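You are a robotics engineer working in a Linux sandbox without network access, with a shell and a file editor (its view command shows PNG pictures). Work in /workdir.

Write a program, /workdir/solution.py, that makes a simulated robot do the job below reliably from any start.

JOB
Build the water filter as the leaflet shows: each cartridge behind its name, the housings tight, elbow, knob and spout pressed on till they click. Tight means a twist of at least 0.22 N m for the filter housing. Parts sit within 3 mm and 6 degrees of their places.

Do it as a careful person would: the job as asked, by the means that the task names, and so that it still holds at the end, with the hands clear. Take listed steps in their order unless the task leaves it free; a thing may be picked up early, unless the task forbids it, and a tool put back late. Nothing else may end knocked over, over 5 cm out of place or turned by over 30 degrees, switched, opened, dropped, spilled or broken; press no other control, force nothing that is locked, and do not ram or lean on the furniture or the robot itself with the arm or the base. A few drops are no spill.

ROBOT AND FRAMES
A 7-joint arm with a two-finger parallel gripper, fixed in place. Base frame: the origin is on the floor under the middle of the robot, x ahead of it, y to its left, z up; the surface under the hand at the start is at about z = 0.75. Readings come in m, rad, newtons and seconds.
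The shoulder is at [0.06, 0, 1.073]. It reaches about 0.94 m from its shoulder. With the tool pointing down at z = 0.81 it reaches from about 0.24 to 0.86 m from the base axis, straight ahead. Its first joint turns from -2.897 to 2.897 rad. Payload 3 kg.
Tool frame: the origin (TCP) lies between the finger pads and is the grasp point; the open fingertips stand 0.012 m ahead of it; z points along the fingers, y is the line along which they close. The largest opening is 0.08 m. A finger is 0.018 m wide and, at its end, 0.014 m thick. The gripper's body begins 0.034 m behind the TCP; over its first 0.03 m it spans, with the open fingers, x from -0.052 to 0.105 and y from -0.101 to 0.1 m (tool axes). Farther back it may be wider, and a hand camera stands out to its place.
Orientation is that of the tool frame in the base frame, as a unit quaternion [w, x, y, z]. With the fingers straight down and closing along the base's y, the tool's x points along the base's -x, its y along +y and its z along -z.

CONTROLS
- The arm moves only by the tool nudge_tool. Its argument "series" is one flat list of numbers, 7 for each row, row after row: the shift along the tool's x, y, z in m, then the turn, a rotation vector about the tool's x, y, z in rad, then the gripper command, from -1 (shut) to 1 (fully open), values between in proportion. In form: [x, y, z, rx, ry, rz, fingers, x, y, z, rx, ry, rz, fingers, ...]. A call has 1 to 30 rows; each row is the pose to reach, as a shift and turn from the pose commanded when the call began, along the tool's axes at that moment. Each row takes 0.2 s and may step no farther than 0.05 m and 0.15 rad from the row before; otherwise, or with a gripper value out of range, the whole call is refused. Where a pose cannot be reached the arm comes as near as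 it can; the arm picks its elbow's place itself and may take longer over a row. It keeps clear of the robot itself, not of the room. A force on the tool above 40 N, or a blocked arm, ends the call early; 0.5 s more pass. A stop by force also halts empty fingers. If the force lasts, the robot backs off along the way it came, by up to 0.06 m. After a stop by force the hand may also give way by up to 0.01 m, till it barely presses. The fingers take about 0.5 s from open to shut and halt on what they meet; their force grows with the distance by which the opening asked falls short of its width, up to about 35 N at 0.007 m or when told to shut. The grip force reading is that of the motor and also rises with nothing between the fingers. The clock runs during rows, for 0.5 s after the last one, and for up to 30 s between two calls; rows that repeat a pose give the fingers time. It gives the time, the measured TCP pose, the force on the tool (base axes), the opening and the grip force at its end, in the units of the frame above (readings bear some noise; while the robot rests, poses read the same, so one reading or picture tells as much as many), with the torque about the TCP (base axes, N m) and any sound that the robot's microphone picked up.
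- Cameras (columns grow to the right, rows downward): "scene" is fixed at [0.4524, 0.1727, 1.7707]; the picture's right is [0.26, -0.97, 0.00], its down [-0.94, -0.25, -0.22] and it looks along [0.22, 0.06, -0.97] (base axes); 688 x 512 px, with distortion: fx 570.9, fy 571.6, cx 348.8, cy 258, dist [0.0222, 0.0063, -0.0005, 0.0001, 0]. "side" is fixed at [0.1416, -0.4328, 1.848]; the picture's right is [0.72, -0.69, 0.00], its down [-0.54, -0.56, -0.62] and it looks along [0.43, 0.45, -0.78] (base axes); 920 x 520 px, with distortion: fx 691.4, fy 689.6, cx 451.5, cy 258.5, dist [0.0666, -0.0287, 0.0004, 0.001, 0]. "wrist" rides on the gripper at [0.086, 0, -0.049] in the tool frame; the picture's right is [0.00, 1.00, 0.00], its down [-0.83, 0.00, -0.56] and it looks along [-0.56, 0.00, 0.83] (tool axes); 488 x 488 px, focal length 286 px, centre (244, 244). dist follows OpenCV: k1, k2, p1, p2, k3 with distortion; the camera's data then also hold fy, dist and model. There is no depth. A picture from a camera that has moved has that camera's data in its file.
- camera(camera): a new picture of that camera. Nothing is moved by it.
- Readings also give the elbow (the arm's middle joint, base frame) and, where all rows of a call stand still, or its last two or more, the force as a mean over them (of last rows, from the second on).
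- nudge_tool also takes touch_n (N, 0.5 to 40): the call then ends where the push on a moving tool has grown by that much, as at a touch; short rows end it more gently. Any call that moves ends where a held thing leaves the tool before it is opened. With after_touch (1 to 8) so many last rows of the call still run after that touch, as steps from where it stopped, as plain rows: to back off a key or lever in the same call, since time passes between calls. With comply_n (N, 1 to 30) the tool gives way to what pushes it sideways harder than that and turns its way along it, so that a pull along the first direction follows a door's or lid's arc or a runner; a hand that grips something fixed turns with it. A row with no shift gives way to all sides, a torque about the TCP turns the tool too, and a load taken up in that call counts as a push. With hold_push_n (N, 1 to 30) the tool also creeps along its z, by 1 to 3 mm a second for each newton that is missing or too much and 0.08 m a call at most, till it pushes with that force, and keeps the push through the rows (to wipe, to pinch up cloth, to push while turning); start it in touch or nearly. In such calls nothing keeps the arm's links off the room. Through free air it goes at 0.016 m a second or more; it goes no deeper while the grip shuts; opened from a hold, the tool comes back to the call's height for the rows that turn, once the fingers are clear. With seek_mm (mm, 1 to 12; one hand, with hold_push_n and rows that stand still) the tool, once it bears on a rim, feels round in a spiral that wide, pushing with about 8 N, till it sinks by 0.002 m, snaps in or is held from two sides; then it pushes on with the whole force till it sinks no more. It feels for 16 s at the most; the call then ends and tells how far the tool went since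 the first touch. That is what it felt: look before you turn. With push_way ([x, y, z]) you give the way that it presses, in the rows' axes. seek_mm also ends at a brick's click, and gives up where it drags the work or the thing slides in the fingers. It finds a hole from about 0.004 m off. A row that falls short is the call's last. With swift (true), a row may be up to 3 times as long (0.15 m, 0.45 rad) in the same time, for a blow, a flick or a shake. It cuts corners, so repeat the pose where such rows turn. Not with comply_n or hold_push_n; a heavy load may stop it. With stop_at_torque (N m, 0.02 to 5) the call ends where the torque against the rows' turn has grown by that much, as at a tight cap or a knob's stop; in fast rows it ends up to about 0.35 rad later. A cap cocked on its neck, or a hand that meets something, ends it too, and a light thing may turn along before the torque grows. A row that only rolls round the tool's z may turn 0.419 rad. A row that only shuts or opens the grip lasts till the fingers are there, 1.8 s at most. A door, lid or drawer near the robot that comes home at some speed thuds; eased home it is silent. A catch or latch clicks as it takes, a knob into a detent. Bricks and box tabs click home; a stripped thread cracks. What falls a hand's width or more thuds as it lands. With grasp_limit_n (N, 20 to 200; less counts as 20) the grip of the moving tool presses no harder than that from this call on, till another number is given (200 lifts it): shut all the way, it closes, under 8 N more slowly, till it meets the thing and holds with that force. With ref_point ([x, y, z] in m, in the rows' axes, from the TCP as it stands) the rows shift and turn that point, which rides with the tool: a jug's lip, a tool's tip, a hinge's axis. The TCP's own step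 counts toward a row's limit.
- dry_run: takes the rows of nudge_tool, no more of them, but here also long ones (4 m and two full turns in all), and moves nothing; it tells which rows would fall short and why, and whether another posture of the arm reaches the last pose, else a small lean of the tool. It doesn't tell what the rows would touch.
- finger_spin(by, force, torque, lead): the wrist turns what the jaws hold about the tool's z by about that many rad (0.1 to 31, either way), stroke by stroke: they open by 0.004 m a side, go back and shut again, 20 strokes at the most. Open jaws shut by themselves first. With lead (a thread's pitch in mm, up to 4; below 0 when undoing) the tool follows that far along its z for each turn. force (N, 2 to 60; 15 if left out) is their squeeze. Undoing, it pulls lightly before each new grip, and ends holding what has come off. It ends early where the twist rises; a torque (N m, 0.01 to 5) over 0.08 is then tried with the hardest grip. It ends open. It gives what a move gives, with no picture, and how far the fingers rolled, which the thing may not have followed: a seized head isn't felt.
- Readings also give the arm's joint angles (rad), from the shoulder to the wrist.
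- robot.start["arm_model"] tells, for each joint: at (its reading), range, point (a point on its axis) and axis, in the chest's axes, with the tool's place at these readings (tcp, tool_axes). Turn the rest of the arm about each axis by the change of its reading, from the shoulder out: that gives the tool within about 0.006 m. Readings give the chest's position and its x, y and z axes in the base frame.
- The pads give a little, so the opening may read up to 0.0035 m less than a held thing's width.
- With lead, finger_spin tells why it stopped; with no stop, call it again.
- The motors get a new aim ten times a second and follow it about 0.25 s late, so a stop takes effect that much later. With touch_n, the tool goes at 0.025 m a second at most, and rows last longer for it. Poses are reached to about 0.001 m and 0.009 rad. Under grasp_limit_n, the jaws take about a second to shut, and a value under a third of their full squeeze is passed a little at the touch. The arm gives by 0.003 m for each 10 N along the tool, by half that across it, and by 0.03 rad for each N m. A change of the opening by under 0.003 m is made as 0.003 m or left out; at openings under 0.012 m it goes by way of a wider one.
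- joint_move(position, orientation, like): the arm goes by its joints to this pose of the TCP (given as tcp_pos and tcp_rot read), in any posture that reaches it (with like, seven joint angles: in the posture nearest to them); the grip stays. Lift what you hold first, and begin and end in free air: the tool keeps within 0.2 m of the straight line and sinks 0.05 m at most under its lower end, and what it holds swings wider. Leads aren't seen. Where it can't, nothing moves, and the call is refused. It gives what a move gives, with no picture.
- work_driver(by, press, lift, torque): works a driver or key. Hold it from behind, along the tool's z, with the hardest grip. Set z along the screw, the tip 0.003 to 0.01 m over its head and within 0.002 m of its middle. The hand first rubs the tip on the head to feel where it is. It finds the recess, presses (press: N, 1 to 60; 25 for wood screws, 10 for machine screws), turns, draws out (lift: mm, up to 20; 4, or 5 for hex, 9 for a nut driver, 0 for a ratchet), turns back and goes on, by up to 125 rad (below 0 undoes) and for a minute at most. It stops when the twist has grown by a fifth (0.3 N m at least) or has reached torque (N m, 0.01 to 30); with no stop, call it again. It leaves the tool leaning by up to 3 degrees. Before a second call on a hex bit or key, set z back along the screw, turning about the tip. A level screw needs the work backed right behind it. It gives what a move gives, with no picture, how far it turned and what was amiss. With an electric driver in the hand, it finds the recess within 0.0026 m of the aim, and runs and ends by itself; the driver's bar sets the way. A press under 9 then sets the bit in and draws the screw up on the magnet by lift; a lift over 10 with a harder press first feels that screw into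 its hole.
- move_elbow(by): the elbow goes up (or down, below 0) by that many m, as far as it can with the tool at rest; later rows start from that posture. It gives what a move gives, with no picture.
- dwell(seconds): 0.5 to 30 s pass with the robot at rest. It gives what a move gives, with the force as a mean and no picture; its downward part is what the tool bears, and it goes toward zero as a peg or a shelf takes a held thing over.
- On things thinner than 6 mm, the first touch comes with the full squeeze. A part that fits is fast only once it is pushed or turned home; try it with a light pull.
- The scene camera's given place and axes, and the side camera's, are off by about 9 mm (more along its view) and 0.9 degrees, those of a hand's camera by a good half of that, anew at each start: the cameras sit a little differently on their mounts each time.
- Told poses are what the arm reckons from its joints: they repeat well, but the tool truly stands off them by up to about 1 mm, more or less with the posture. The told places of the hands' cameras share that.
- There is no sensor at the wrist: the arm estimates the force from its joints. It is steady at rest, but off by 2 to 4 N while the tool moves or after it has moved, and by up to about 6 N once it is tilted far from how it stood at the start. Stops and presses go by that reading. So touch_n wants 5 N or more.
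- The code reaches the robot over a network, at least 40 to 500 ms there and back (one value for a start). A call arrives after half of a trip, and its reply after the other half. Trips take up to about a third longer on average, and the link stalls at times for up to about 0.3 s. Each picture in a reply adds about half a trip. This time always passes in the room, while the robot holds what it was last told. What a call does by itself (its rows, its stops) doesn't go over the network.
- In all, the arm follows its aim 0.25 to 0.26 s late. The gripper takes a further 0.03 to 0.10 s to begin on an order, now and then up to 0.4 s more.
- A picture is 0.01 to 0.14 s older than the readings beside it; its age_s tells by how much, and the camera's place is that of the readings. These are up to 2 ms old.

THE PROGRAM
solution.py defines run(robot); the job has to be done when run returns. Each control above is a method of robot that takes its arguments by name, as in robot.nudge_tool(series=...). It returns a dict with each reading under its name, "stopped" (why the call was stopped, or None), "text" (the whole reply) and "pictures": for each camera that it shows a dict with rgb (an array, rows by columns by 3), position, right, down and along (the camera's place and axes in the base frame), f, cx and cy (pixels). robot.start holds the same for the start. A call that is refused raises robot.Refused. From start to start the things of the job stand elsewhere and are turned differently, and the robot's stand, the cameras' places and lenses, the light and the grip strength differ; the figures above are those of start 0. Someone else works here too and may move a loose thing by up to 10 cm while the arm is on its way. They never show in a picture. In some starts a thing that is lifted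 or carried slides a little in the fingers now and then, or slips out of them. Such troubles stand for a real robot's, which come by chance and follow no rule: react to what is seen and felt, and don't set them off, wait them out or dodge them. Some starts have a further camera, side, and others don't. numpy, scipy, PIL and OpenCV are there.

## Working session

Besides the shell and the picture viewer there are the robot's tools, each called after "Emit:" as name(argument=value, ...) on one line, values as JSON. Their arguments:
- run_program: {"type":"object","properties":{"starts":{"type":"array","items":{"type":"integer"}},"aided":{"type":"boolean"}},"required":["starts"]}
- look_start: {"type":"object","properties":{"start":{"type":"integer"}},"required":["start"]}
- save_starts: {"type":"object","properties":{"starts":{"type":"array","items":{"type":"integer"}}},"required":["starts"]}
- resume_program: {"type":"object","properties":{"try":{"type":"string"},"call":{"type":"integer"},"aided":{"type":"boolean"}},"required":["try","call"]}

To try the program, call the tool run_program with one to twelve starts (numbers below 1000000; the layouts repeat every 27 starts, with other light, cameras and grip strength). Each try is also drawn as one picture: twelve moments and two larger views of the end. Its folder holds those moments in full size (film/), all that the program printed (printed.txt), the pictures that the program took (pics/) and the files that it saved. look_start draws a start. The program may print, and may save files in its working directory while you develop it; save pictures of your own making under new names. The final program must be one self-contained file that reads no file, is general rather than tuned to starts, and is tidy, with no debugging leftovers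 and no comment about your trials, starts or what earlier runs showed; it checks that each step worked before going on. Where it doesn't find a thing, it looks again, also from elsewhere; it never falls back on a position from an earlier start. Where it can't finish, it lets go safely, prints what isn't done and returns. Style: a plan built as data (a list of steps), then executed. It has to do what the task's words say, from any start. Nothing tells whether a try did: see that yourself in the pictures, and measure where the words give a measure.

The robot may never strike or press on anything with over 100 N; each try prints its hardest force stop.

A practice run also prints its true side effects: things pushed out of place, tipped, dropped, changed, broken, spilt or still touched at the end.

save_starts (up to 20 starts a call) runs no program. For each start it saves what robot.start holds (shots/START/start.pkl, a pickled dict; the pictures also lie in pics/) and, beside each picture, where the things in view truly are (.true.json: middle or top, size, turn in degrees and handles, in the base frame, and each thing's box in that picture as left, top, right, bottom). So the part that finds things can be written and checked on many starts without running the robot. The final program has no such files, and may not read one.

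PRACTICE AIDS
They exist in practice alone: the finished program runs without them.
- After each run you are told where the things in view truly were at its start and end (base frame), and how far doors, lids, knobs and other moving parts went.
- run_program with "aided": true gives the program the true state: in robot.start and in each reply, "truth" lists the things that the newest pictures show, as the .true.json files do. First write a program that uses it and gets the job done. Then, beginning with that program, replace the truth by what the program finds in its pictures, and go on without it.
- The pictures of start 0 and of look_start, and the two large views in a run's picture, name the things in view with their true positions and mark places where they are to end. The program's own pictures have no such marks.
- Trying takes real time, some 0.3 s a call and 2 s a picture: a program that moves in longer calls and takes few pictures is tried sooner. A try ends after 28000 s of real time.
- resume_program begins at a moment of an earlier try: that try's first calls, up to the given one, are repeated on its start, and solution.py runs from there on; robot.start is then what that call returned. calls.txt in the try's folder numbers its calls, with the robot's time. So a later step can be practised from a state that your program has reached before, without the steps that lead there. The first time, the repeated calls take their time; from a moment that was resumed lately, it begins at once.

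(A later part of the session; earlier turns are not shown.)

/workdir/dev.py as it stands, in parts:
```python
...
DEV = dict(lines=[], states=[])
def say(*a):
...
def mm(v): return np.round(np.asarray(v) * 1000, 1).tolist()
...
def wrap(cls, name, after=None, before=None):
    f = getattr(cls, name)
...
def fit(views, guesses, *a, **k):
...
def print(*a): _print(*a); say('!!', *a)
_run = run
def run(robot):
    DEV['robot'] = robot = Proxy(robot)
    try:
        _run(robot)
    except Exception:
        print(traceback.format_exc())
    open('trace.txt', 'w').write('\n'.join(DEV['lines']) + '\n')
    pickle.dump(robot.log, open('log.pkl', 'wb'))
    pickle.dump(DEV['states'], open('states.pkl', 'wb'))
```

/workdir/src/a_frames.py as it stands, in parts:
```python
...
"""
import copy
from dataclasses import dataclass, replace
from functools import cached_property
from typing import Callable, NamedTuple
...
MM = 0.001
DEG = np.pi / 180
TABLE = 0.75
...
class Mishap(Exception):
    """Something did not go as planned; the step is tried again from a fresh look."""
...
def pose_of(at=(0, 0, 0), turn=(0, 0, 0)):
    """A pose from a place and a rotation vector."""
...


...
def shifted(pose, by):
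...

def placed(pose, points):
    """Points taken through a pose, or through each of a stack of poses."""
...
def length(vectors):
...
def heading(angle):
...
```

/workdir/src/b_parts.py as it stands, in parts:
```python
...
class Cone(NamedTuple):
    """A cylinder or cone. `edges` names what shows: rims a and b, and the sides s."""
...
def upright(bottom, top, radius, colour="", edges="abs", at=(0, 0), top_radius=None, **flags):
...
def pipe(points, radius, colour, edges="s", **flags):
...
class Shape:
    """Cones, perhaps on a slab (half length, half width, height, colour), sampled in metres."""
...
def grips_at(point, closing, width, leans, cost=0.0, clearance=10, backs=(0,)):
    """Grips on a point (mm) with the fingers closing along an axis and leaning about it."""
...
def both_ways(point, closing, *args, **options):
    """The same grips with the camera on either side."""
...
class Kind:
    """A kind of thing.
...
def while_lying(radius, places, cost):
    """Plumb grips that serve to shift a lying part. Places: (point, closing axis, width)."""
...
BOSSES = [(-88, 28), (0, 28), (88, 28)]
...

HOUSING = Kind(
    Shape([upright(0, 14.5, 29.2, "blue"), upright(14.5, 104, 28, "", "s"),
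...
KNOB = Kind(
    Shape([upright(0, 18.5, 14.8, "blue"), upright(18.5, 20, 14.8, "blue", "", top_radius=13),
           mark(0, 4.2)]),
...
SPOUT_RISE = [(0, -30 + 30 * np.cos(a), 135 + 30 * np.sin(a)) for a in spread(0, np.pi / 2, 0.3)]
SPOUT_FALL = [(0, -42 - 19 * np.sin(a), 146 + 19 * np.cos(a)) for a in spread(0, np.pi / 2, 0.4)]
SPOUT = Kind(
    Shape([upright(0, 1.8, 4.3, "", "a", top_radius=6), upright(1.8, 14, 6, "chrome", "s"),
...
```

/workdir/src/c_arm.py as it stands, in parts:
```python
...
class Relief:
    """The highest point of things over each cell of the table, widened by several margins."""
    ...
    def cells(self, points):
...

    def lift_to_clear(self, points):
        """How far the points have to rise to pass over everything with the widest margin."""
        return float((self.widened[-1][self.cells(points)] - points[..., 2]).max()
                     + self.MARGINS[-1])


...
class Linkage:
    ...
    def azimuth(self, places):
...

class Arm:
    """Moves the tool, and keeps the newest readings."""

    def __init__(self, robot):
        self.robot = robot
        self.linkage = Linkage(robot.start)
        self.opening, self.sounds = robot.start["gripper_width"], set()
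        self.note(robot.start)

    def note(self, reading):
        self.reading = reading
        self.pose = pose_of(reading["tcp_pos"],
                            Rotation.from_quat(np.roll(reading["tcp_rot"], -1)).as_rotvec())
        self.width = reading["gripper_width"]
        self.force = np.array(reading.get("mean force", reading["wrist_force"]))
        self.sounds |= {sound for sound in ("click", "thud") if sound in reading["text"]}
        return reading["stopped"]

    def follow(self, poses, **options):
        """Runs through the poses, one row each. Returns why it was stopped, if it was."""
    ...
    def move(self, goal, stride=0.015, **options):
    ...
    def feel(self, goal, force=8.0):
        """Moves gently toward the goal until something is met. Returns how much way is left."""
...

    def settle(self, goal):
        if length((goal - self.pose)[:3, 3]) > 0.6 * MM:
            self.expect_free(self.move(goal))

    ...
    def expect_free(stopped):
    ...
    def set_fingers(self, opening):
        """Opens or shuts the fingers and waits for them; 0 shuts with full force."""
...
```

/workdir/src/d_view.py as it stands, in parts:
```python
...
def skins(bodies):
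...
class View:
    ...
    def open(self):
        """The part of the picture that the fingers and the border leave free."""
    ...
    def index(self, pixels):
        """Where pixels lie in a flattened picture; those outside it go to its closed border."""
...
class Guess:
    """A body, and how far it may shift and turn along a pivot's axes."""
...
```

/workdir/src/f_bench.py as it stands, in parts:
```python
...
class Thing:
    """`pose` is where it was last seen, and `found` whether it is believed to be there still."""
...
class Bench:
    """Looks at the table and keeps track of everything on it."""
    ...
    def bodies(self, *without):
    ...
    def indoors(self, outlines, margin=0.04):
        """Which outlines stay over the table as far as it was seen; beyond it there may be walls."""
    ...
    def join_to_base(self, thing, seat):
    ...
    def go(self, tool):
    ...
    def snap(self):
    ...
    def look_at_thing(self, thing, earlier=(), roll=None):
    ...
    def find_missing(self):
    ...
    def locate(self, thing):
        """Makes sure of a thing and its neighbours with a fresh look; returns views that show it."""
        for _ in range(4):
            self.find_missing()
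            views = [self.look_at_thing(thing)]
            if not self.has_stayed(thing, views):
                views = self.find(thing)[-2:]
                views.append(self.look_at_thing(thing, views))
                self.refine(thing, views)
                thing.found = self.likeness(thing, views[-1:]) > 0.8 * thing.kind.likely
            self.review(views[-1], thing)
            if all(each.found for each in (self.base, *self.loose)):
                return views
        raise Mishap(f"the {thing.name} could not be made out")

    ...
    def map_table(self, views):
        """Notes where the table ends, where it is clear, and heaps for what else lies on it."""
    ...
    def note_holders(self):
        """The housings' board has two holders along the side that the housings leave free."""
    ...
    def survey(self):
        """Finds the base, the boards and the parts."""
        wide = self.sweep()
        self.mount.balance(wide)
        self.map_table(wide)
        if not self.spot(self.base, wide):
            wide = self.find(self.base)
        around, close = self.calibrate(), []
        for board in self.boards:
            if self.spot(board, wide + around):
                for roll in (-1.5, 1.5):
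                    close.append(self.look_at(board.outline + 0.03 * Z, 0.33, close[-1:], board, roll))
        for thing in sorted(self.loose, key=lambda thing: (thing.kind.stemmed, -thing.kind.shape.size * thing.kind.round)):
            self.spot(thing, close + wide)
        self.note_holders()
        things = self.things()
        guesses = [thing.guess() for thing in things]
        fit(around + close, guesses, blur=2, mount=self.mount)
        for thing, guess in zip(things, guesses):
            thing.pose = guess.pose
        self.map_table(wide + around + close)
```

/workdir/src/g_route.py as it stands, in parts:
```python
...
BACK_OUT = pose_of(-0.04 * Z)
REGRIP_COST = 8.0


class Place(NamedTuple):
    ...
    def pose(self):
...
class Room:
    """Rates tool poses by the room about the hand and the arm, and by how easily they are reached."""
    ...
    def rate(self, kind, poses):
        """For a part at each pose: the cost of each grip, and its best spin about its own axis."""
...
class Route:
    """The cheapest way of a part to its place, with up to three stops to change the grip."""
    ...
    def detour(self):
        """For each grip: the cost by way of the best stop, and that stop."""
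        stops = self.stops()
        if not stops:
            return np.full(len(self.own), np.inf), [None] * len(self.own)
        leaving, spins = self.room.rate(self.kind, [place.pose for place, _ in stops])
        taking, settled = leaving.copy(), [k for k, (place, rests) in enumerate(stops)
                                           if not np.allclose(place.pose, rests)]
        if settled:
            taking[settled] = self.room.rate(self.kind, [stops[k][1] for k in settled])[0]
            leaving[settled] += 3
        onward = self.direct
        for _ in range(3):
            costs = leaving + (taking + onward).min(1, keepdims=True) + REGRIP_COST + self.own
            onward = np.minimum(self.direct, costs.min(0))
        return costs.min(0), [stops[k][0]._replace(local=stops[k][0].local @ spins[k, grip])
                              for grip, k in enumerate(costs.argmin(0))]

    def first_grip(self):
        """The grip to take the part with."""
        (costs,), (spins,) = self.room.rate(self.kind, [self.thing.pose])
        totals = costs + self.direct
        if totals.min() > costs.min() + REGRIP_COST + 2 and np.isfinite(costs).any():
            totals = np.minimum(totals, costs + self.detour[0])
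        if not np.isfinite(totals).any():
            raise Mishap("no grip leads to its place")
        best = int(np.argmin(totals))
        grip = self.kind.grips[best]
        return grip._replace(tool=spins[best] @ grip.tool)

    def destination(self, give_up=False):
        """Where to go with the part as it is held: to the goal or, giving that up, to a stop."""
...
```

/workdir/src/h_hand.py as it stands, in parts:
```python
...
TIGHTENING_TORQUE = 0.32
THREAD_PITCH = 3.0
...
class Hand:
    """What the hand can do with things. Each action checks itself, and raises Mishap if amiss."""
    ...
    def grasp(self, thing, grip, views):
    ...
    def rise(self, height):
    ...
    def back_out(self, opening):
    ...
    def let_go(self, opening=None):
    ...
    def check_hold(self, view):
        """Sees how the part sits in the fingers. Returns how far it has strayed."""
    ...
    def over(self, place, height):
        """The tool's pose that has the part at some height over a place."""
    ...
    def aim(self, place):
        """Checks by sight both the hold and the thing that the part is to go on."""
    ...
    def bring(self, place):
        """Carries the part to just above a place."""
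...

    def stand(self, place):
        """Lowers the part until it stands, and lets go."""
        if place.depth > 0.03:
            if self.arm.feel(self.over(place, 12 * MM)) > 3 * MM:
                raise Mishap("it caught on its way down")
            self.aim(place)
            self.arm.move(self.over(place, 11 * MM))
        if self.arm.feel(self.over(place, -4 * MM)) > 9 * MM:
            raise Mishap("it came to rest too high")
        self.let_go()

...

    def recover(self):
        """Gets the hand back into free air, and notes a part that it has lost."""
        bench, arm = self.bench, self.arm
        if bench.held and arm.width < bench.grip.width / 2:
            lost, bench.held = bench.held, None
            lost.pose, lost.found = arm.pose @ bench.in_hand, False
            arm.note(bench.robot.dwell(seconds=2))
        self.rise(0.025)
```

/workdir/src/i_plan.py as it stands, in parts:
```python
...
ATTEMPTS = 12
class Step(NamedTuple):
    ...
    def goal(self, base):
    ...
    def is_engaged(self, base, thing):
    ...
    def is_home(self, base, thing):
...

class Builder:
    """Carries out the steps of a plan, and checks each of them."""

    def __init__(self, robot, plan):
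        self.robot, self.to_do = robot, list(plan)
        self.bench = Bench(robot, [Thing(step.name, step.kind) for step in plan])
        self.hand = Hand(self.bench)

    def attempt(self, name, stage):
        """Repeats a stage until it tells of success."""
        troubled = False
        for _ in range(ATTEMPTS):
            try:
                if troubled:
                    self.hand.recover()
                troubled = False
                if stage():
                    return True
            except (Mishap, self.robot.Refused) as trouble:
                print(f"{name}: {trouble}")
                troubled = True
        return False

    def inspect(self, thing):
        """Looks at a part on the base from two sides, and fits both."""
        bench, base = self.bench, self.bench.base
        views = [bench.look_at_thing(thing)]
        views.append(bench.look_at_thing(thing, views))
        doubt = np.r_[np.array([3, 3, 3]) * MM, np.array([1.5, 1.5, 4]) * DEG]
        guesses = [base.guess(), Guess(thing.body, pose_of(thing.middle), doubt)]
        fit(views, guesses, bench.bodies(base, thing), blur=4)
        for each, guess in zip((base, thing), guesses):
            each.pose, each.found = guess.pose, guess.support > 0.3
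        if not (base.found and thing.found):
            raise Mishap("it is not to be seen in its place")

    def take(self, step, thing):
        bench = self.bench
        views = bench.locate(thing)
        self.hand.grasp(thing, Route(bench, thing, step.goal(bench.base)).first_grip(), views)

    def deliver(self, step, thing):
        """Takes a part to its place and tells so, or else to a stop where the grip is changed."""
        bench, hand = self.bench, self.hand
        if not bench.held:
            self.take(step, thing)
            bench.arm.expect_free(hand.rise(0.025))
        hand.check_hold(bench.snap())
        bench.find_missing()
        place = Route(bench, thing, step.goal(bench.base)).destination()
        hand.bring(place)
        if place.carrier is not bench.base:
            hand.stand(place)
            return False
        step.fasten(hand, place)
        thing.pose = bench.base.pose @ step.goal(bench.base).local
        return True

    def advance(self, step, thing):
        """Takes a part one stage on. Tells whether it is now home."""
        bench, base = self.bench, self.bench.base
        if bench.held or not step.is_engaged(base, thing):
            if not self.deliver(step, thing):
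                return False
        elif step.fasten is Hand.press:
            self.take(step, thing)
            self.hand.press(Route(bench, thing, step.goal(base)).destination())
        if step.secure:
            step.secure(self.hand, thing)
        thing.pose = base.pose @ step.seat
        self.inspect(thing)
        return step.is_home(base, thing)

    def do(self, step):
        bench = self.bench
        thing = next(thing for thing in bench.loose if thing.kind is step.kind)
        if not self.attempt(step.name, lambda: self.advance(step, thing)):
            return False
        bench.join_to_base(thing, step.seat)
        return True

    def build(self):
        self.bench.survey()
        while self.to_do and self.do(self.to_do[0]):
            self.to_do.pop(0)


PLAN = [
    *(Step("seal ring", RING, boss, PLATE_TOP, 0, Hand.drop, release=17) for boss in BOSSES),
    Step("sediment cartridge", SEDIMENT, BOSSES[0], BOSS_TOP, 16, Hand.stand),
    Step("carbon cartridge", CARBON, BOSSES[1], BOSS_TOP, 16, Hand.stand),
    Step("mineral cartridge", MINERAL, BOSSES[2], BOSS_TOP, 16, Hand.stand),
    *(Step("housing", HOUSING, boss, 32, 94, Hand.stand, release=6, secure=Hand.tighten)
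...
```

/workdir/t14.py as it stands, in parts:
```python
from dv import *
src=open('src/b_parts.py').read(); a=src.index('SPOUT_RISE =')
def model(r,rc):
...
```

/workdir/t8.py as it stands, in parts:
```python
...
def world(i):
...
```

View /workdir/viz/m.png

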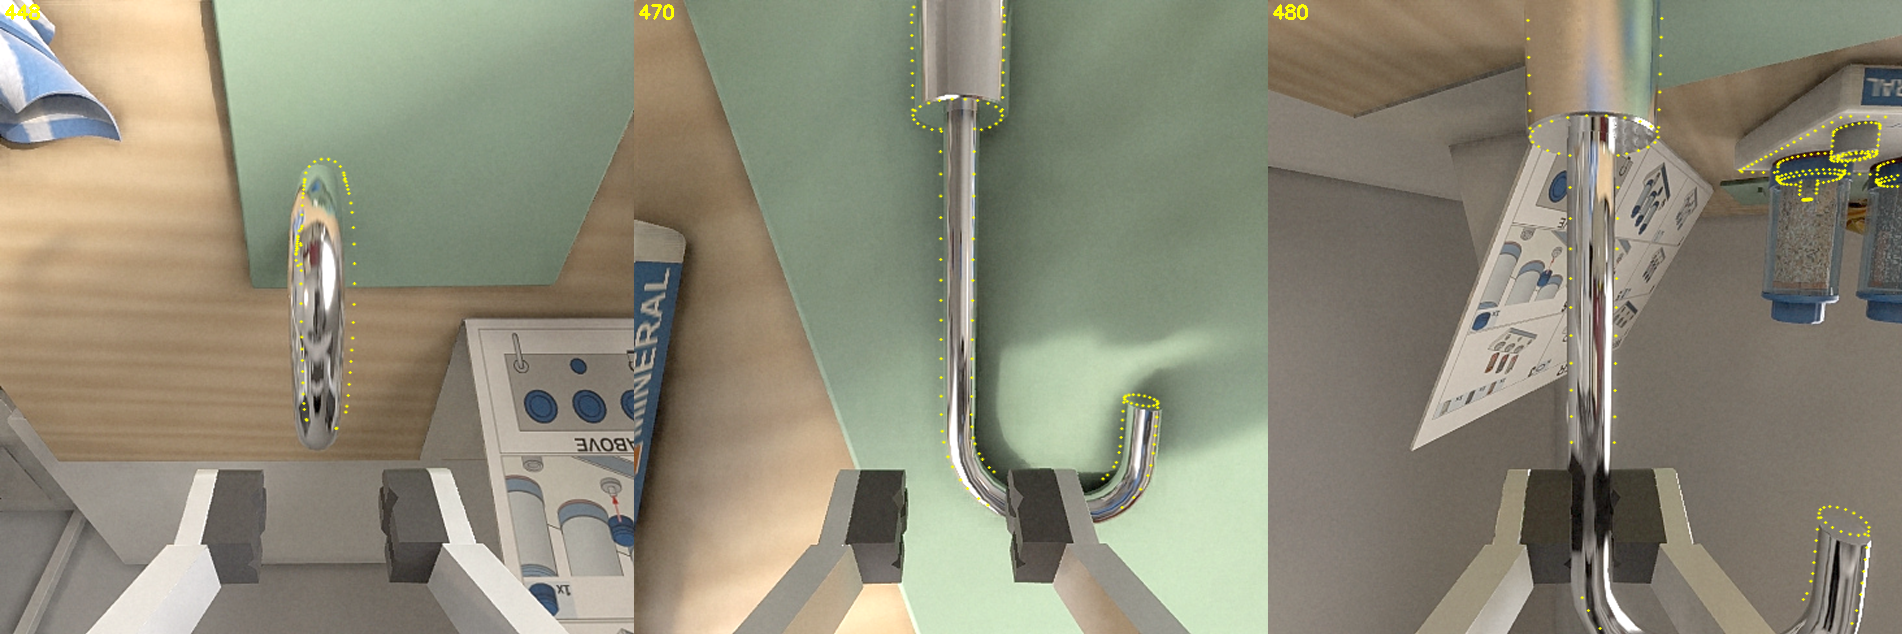

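```bash
cd /workdir && python - <<'E'
def sub(path, *pairs):
    s=open(path).read()
    for a,b in pairs:
        assert a in s, (path,a)
        s=s.replace(a,b)
    open(path,'w').write(s)
open('sub.py','w').write('''def sub(path, *pairs):
    path='/workdir/src/'+path if '/' not in path else path
    s=open(path).read()
    for a,b in pairs:
        assert s.count(a)==1, (path,a,s.count(a))
        s=s.replace(a,b)
    open(path,'w').write(s)
def cut(path, first, last, new):
    path='/workdir/src/'+path if '/' not in path else path
    s=open(path).read(); a=s.index(first); b=s.index(last,a) if last else len(s)
    open(path,'w').write(s[:a]+new+s[b:])
''')
from sub import sub,cut
cut('b_parts.py','SPOUT = Kind(',None,'''TUBE = 4.75
SPOUT = Kind(
    Shape([upright(0, 1.8, 4.3, "", "a", top_radius=6), upright(1.8, 14, 6, "chrome", "s"),
           upright(14, 40, 12.8, "grey"), upright(40, 135, TUBE, "chrome", "s"),
           *pipe(SPOUT_RISE[:-1], TUBE, "chrome"),
           *pipe(SPOUT_RISE[-2:] + SPOUT_FALL[:2], TUBE, "grey"),
           *pipe(SPOUT_FALL[1:], TUBE, "chrome"),
           Cone(SPOUT_FALL[-1], (0, -61, 127), TUBE, TUBE, "chrome", "bs")]),
    rests=(pose_of(2 * MM * Z, 2.8 * DEG * X),
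           *(pose_of(height * MM * Z, side * slope * DEG * Y)
             for height, slope in ((15.4, 93.6), (13, 90)) for side in (1, -1))),
    grips=both_ways((0, -2, 144), X, 10, (0,), clearance=9)
    + both_ways((0, 0, 116), Y, 10, (-65, -55, -45, 45, 55, 65), 2.0, clearance=7, backs=(5, 7, 9))
    + both_ways((0, 0, 102), Y, 10, (-65, -60, 60, 65), 2.0, clearance=7, backs=(5, 7, 9))
    + while_lying(13, [((29, 0), Y, 26)], cost=1.0) + while_lying(5, [((70, 0), Y, 10)], cost=2.0),
    likely=0.33, play=(3 * MM, 3 * DEG), stemmed=True)
''')
sub('b_parts.py',('''HOUSING = Kind(''','''CAP_GRIP, = grips_at((0, 0, 127), Y, 40, (0,))
HOUSING = Kind('''),
 ('''upright(0, 18.5, 14.8, "blue"), upright(18.5, 20, 14.8, "blue", "", top_radius=13),''','''upright(0, 18.5, 14.7, "blue"), upright(18.5, 20, 14.7, "blue", "", top_radius=13),'''))
sub('c_arm.py',('''        self.opening, self.sounds = robot.start["gripper_width"], set()
''','''        self.opening, self.clicked = robot.start["gripper_width"], False
'''),('''        self.sounds |= {sound for sound in ("click", "thud") if sound in reading["text"]}
''','''        for sound in re.findall("click|snap|pop", str(reading.get("heard", ""))):
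            self.clicked = sound != "pop"
'''),('''    def settle(self, goal):
''','''    def push_down(self, force, seek):
        """Feels for a hole that far round, then pushes down with a force; ends without pushing."""
        idle, down = self.force[2], self.pose[:3, :3].T @ -Z
        self.follow([self.pose] * 10, hold_push_n=force, seek_mm=seek / MM, push_way=down.tolist())
        for _ in range(3):
            if self.force[2] - idle > 4:
                self.follow([shifted(self.pose, (self.force[2] - idle) * GIVE * Z)] * 3)

    def settle(self, goal):
'''),('''class Arm:
''','''GIVE = 0.3 * MM  # by which the arm gives way to each newton


class Arm:
'''),('''    def lift_to_clear(self, points):
''','''    def is_bare(self, points):
        """Whether nothing stands at or next to any of the points."""
        return (self.widened[2][self.cells(points)] <= self.floor).all()

    def lift_to_clear(self, points):
'''))
sub('a_frames.py',('import copy\n','import copy\nimport re\n'))
sub('f_bench.py',('''            views = [self.look_at_thing(thing)]
            if not self.has_stayed''','''            views = [self.look_at_thing(thing)]
            if not thing.kind.round:
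                views.append(self.look_at_thing(thing, views))
            if not self.has_stayed'''))
sub('g_route.py',('REGRIP_COST = 8.0\n','REGRIP_COST = 8.0\nDEAD_END_COST = 200.0\n'),
 ('''            costs = leaving + (taking + onward).min(1, keepdims=True) + REGRIP_COST + self.own
''','''            rest_of_way = np.minimum((taking + onward).min(1, keepdims=True), DEAD_END_COST)
            costs = leaving + rest_of_way + REGRIP_COST + self.own
'''),('''        if not np.isfinite(totals).any():
''','''        if totals.min() > DEAD_END_COST:
'''))
cut('h_hand.py','    def stand(self, place):','    def recover(self)','''    def height_over(self, place):
        return (self.arm.pose - self.over(place, 0))[2, 3]

    def stand(self, place):
        """Lowers the part until it stands, and lets go."""
        arm = self.arm
        if place.depth > 0.03:
            if arm.feel(self.over(place, 12 * MM)) > 3 * MM:
                raise Mishap("it caught on its way down")
            self.aim(place)
            arm.move(self.over(place, 11 * MM))
        arm.feel(self.over(place, -4 * MM))
        if place.depth and self.height_over(place) > 6 * MM:
            arm.push_down(8, 5 * MM)
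        if self.height_over(place) > 6 * MM:
            raise Mishap("it came to rest too high")
        self.let_go()

    def press(self, place):
        """Pushes the part in, harder each time, until it clicks, and lets go."""
        arm = self.arm
        arm.feel(shifted(arm.pose, -(self.height_over(place) + 3 * MM) * Z), 6)
        for force in (16, 23, 30):
            if not arm.clicked:
                arm.push_down(force, 3 * MM)
            if self.height_over(place) > place.depth - 3 * MM:
                raise Mishap("it did not find its way in")
        self.let_go()

    def tighten(self, thing):
        """Screws a standing housing down until the twist is reached."""
        bench, arm = self.bench, self.arm
        (costs,), (spins,) = Room(bench, thing).rate(replace(thing.kind, grips=[CAP_GRIP]), [thing.pose])
        if not np.isfinite(costs[0]):
            raise Mishap("its cap is out of reach")
        tool = thing.pose @ spins[0] @ CAP_GRIP.tool
        arm.set_fingers(CAP_GRIP.opening)
        bench.go(tool @ BACK_OUT)
        if arm.feel(tool) > 2.5 * MM:
            raise Mishap("the fingers met something on their way to its cap")
        for _ in range(3):
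            stopped = arm.note(bench.robot.finger_spin(by=16, force=30, torque=TIGHTENING_TORQUE,
                                                       lead=THREAD_PITCH))
            if stopped:
                break
        self.back_out(CAP_GRIP.opening)
        if "rose to the torque" not in (stopped or ""):
            raise Mishap(f"it did not come tight ({stopped})")

    def slide(self, thing, shift, views):
        """Slides a thing along the table."""
        bench, arm = self.bench, self.arm
        costs = Room(bench).rate(thing.kind, [thing.pose])[0][0] + [grip.cost for grip in thing.kind.grips]
        if not np.isfinite(costs).any():
            raise Mishap(f"there is no way to grip the {thing.name}")
        grip = thing.kind.grips[np.argmin(costs)]
        self.grasp(thing, grip, views)
        try:
            arm.expect_free(arm.move(shifted(arm.pose, shift), 0.005))
        finally:
            self.let_go()

''')
cut('i_plan.py','class Builder:','PLAN = [','''class Builder:
    """Carries out the steps of a plan, and checks each of them."""

    def __init__(self, robot, plan):
        self.robot, self.to_do = robot, list(plan)
        self.bench = Bench(robot, [Thing(step.name, step.kind) for step in plan])
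        self.hand, self.arm = Hand(self.bench), self.bench.arm
        self.approved_site, self.tries_with_grip = np.zeros(3), 0

    def attempt(self, name, stage):
        """Repeats a stage until it tells of success."""
        troubled = False
        for _ in range(ATTEMPTS):
            try:
                if troubled:
                    self.hand.recover()
                troubled = False
                if stage():
                    return True
            except (Mishap, self.robot.Refused) as trouble:
                print(f"{name}: {trouble}")
                troubled = True
        return False

    def strain(self, shift):
        """The cost of the most awkward step that is left, with the base shifted."""
        trial, worst = copy.copy(self.bench), 0.0
        trial.base = replace(trial.base, pose=shifted(trial.base.pose, shift))
        for step in self.to_do:
            part = Thing(step.name, replace(step.kind, grips=[CAP_GRIP]) if step.secure else step.kind)
            part.found, trial.loose = True, [part]
            worst = max(worst, Route(trial, part, step.goal(trial.base)).direct.min())
            trial.join_to_base(part, step.seat)
        return min(worst, DEAD_END_COST)

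    def better_site(self):
        """The shift of the base toward the robot that is needed to reach all its seats, if any."""
        bench, base = self.bench, self.bench.base
        best, least = None, self.strain(np.zeros(3)) - 2.5
        relief, homeward = bench.relief(base), self.arm.linkage.azimuth(base.middle) + np.pi
        for distance in (0.04, 0.08, 0.12, 0.16):
            for shift in (distance * heading(homeward + veer) for veer in (0, -0.3, 0.3, -0.7, 0.7)):
                swept = base.outline + np.linspace(shift / 4, shift, 4)[:, None]
                if least > 3 + 15 * distance and relief.is_bare(swept) and bench.indoors(swept, 0.01).all():
                    cost = self.strain(shift) + 15 * distance
                    if cost < least:
                        best, least = shift, cost
        return best

    def base_is_handy(self):
        """Tells whether the base stands well; if not, it is slid nearer."""
        bench, base = self.bench, self.bench.base
        bench.find_missing()
        if length(base.pose[:3, 3] - self.approved_site) > 0.015:
            shift = self.better_site()
            if shift is not None:
                self.hand.slide(base, shift, bench.locate(base))
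                bench.locate(base)
                return False
            self.approved_site = base.pose[:3, 3].copy()
        return True

    def take(self, step, thing):
        bench = self.bench
        views = bench.locate(thing)
        self.hand.grasp(thing, Route(bench, thing, step.goal(bench.base)).first_grip(), views)
        self.tries_with_grip, self.arm.clicked = 0, False

    def deliver(self, step, give_up=False):
        """Takes the held part to its place and tells so, or else to a stop on the way."""
        bench, hand, thing = self.bench, self.hand, self.bench.held
        self.tries_with_grip += 1
        hand.check_hold(bench.snap())
        bench.find_missing()
        route = Route(bench, thing, step.goal(bench.base))
        place = route.destination(give_up or self.tries_with_grip % 4 == 0)
        hand.bring(place)
        if place.carrier is not bench.base:
            hand.stand(place)
            return False
        step.fasten(hand, place)
        thing.pose = route.goal.pose
        return True

    def inspect(self, thing):
        """Looks at a part on the base from two sides, and fits both."""
        bench, base = self.bench, self.bench.base
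        views = [bench.look_at_thing(thing)]
        views.append(bench.look_at_thing(thing, views))
        doubt = np.r_[np.array([3, 3, 3]) * MM, np.array([1.5, 1.5, 4]) * DEG]
        guesses = [base.guess(), Guess(thing.body, pose_of(thing.middle), doubt)]
        fit(views, guesses, bench.bodies(base, thing), blur=4)
        for each, guess in zip((base, thing), guesses):
            each.pose, each.found = guess.pose, guess.support > 0.3
        if not (base.found and thing.found):
            raise Mishap("it is not to be seen in its place")

    def advance(self, step, thing):
        """Takes a part one stage on. Tells whether it is now home."""
        bench, base, pressed = self.bench, self.bench.base, step.fasten is Hand.press
        if not bench.held and not self.base_is_handy():
            return False
        if not bench.held and not step.is_engaged(base, thing):
            self.take(step, thing)
            self.arm.expect_free(self.hand.rise(0.025))
        if bench.held:
            if not self.deliver(step):
                return False
        elif pressed and not self.arm.clicked:
            self.take(step, thing)
            self.hand.press(step.goal(base))
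        if step.secure:
            step.secure(self.hand, thing)
        thing.pose = base.pose @ step.seat
        self.inspect(thing)
        return step.is_home(base, thing) and (self.arm.clicked or not pressed)

    def do(self, step):
        bench = self.bench
        thing = next(thing for thing in bench.loose if thing.kind is step.kind)
        if not self.attempt(step.name, lambda: self.advance(step, thing)):
            return False
        bench.join_to_base(thing, step.seat)
        return True

    def build(self):
        if self.attempt("looking round", self.bench.survey):
            while self.to_do and self.do(self.to_do[0]):
                self.to_do.pop(0)

    def withdraw(self):
        """Puts down what the hand still holds, and takes the hand clear."""
        bench, arm = self.bench, self.arm

        def put_aside():
            if bench.held:
                self.deliver(self.to_do[0], give_up=True)
            return True

        def leave():
            if bench.held:
                arm.feel(shifted(arm.pose, (TABLE - arm.pose[2, 3]) * Z))
                self.hand.let_go()
            return not self.hand.rise(max(TABLE + 0.28 - arm.pose[2, 3], 0.01))

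        self.attempt("putting down", put_aside)
        self.attempt("withdrawing", leave)


''')
cut('i_plan.py','def run(robot)',None,'''def run(robot):
    builder = Builder(robot, PLAN)
    builder.build()
    builder.withdraw()
    if builder.to_do:
        print("Not done:", ", ".join(step.name for step in builder.to_do))
    else:
        print("The water filter is built.")
''')
sub('f_bench.py',('''        self.map_table(wide + around + close)''','''        self.map_table(wide + around + close)
        return True'''))
E
python t9.py | tail -1
cat > exp.py <<'E'

# fittings only, with make-believe housings
_relief = Bench.relief
def relief(self, *without, heaps=True):
    points = [skins(self.bodies(self.held, *without)), [[0.5, 0, TABLE]], *[self.heaps] * heaps]
    if self.base.found and self.base not in without and DEV.get('virtual'):
        points += [placed(self.base.pose @ pose_of(np.r_[at, 32] * MM), HOUSING.shape.skin) for at in BOSSES]
    complete = all(thing.found for thing in (self.base, *self.loose))
    return Relief(np.vstack(points), TABLE if complete else TABLE + 0.19)
Bench.relief = relief
def build(self):
    self.bench.survey()
    self.attempt('base', self.base_is_handy)
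    DEV['virtual'] = True
    del self.to_do[:9]
    while self.to_do:
        self.do(self.to_do[0]) or self.withdraw()
        self.to_do.pop(0)
Builder.build = build
E
cat >> dev.py <<'E'
wrap(Builder, 'strain', lambda s, r, p, sh: say('  strain', mm(sh), '%.1f' % r))
wrap(Arm, 'push_down', lambda s, r, p, *a: say('  pushed', a, mm((s.pose - p)[:3, 3]), 'F', s.force, 't=%.0f' % s.reading['time']), lambda s, *a: s.pose)
E
cat > t15.py <<'E'
from t8 import *
for i in map(int,sys.argv[1:]):
    b,V,T=world(i); b.note_holders(); b.map_table(V); b.loose=[t for t in b.loose if t.found]
    B=Builder(b.robot,PLAN); B.bench,B.arm=b,b.arm; t0=time.time(); s=B.strain; L=[]
    B.strain=lambda sh:(L.append((sh[:2].round(2).tolist(),round(s(sh),1))),L[-1][1])[1]
    print(i,B.better_site(),[(a,float(c)) for a,c in L],'%.0fs'%(time.time()-t0),flush=True)
E
export OMP_NUM_THREADS=1; (python t15.py 0 2 4 5 7 > o1.txt 2>&1 & python t15.py 10 13 14 20 25 > o2.txt 2>&1; wait); cat o1.txt o2.txt
```

```text
spout 94 []
0 None [([0.0, 0.0], 1.5)] 3s
2 None [([0.0, 0.0], 1.6)] 2s
4 None [([0.0, 0.0], 1.6)] 3s
5 None [([0.0, 0.0], 1.5)] 2s
7 [-0.12  -0.008  0.   ] [([0.0, 0.0], 200.0), ([-0.04, -0.0], 200.0), ([-0.04, 0.01], 200.0), ([-0.04, -0.01], 200.0), ([-0.08, -0.01], 4.5), ([-0.12, -0.01], 2.8)] 14s
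10 None [([0.0, 0.0], 3.0)] 3s
13 [-0.079 -0.012  0.   ] [([0.0, 0.0], 200.0), ([-0.04, -0.01], 5.3), ([-0.04, 0.01], 200.0), ([-0.04, -0.02], 5.1), ([-0.03, 0.02], 200.0), ([-0.03, -0.03], 5.5), ([-0.08, -0.01], 3.0)] 17s
14 [-0.039  0.008  0.   ] [([0.0, 0.0], 200.0), ([-0.04, 0.02], 3.6), ([-0.03, 0.03], 4.3), ([-0.04, 0.01], 3.4), ([-0.01, 0.04], 5.3), ([-0.04, -0.01], 3.8)] 15s
20 None [([0.0, 0.0], 4.2)] 2s
25 None [([0.0, 0.0], 4.4)] 2s
```

```bash
cd /workdir && cat src/*.py dev.py exp.py > solution.py && python -c "import solution"
```

```text
(no output)
```

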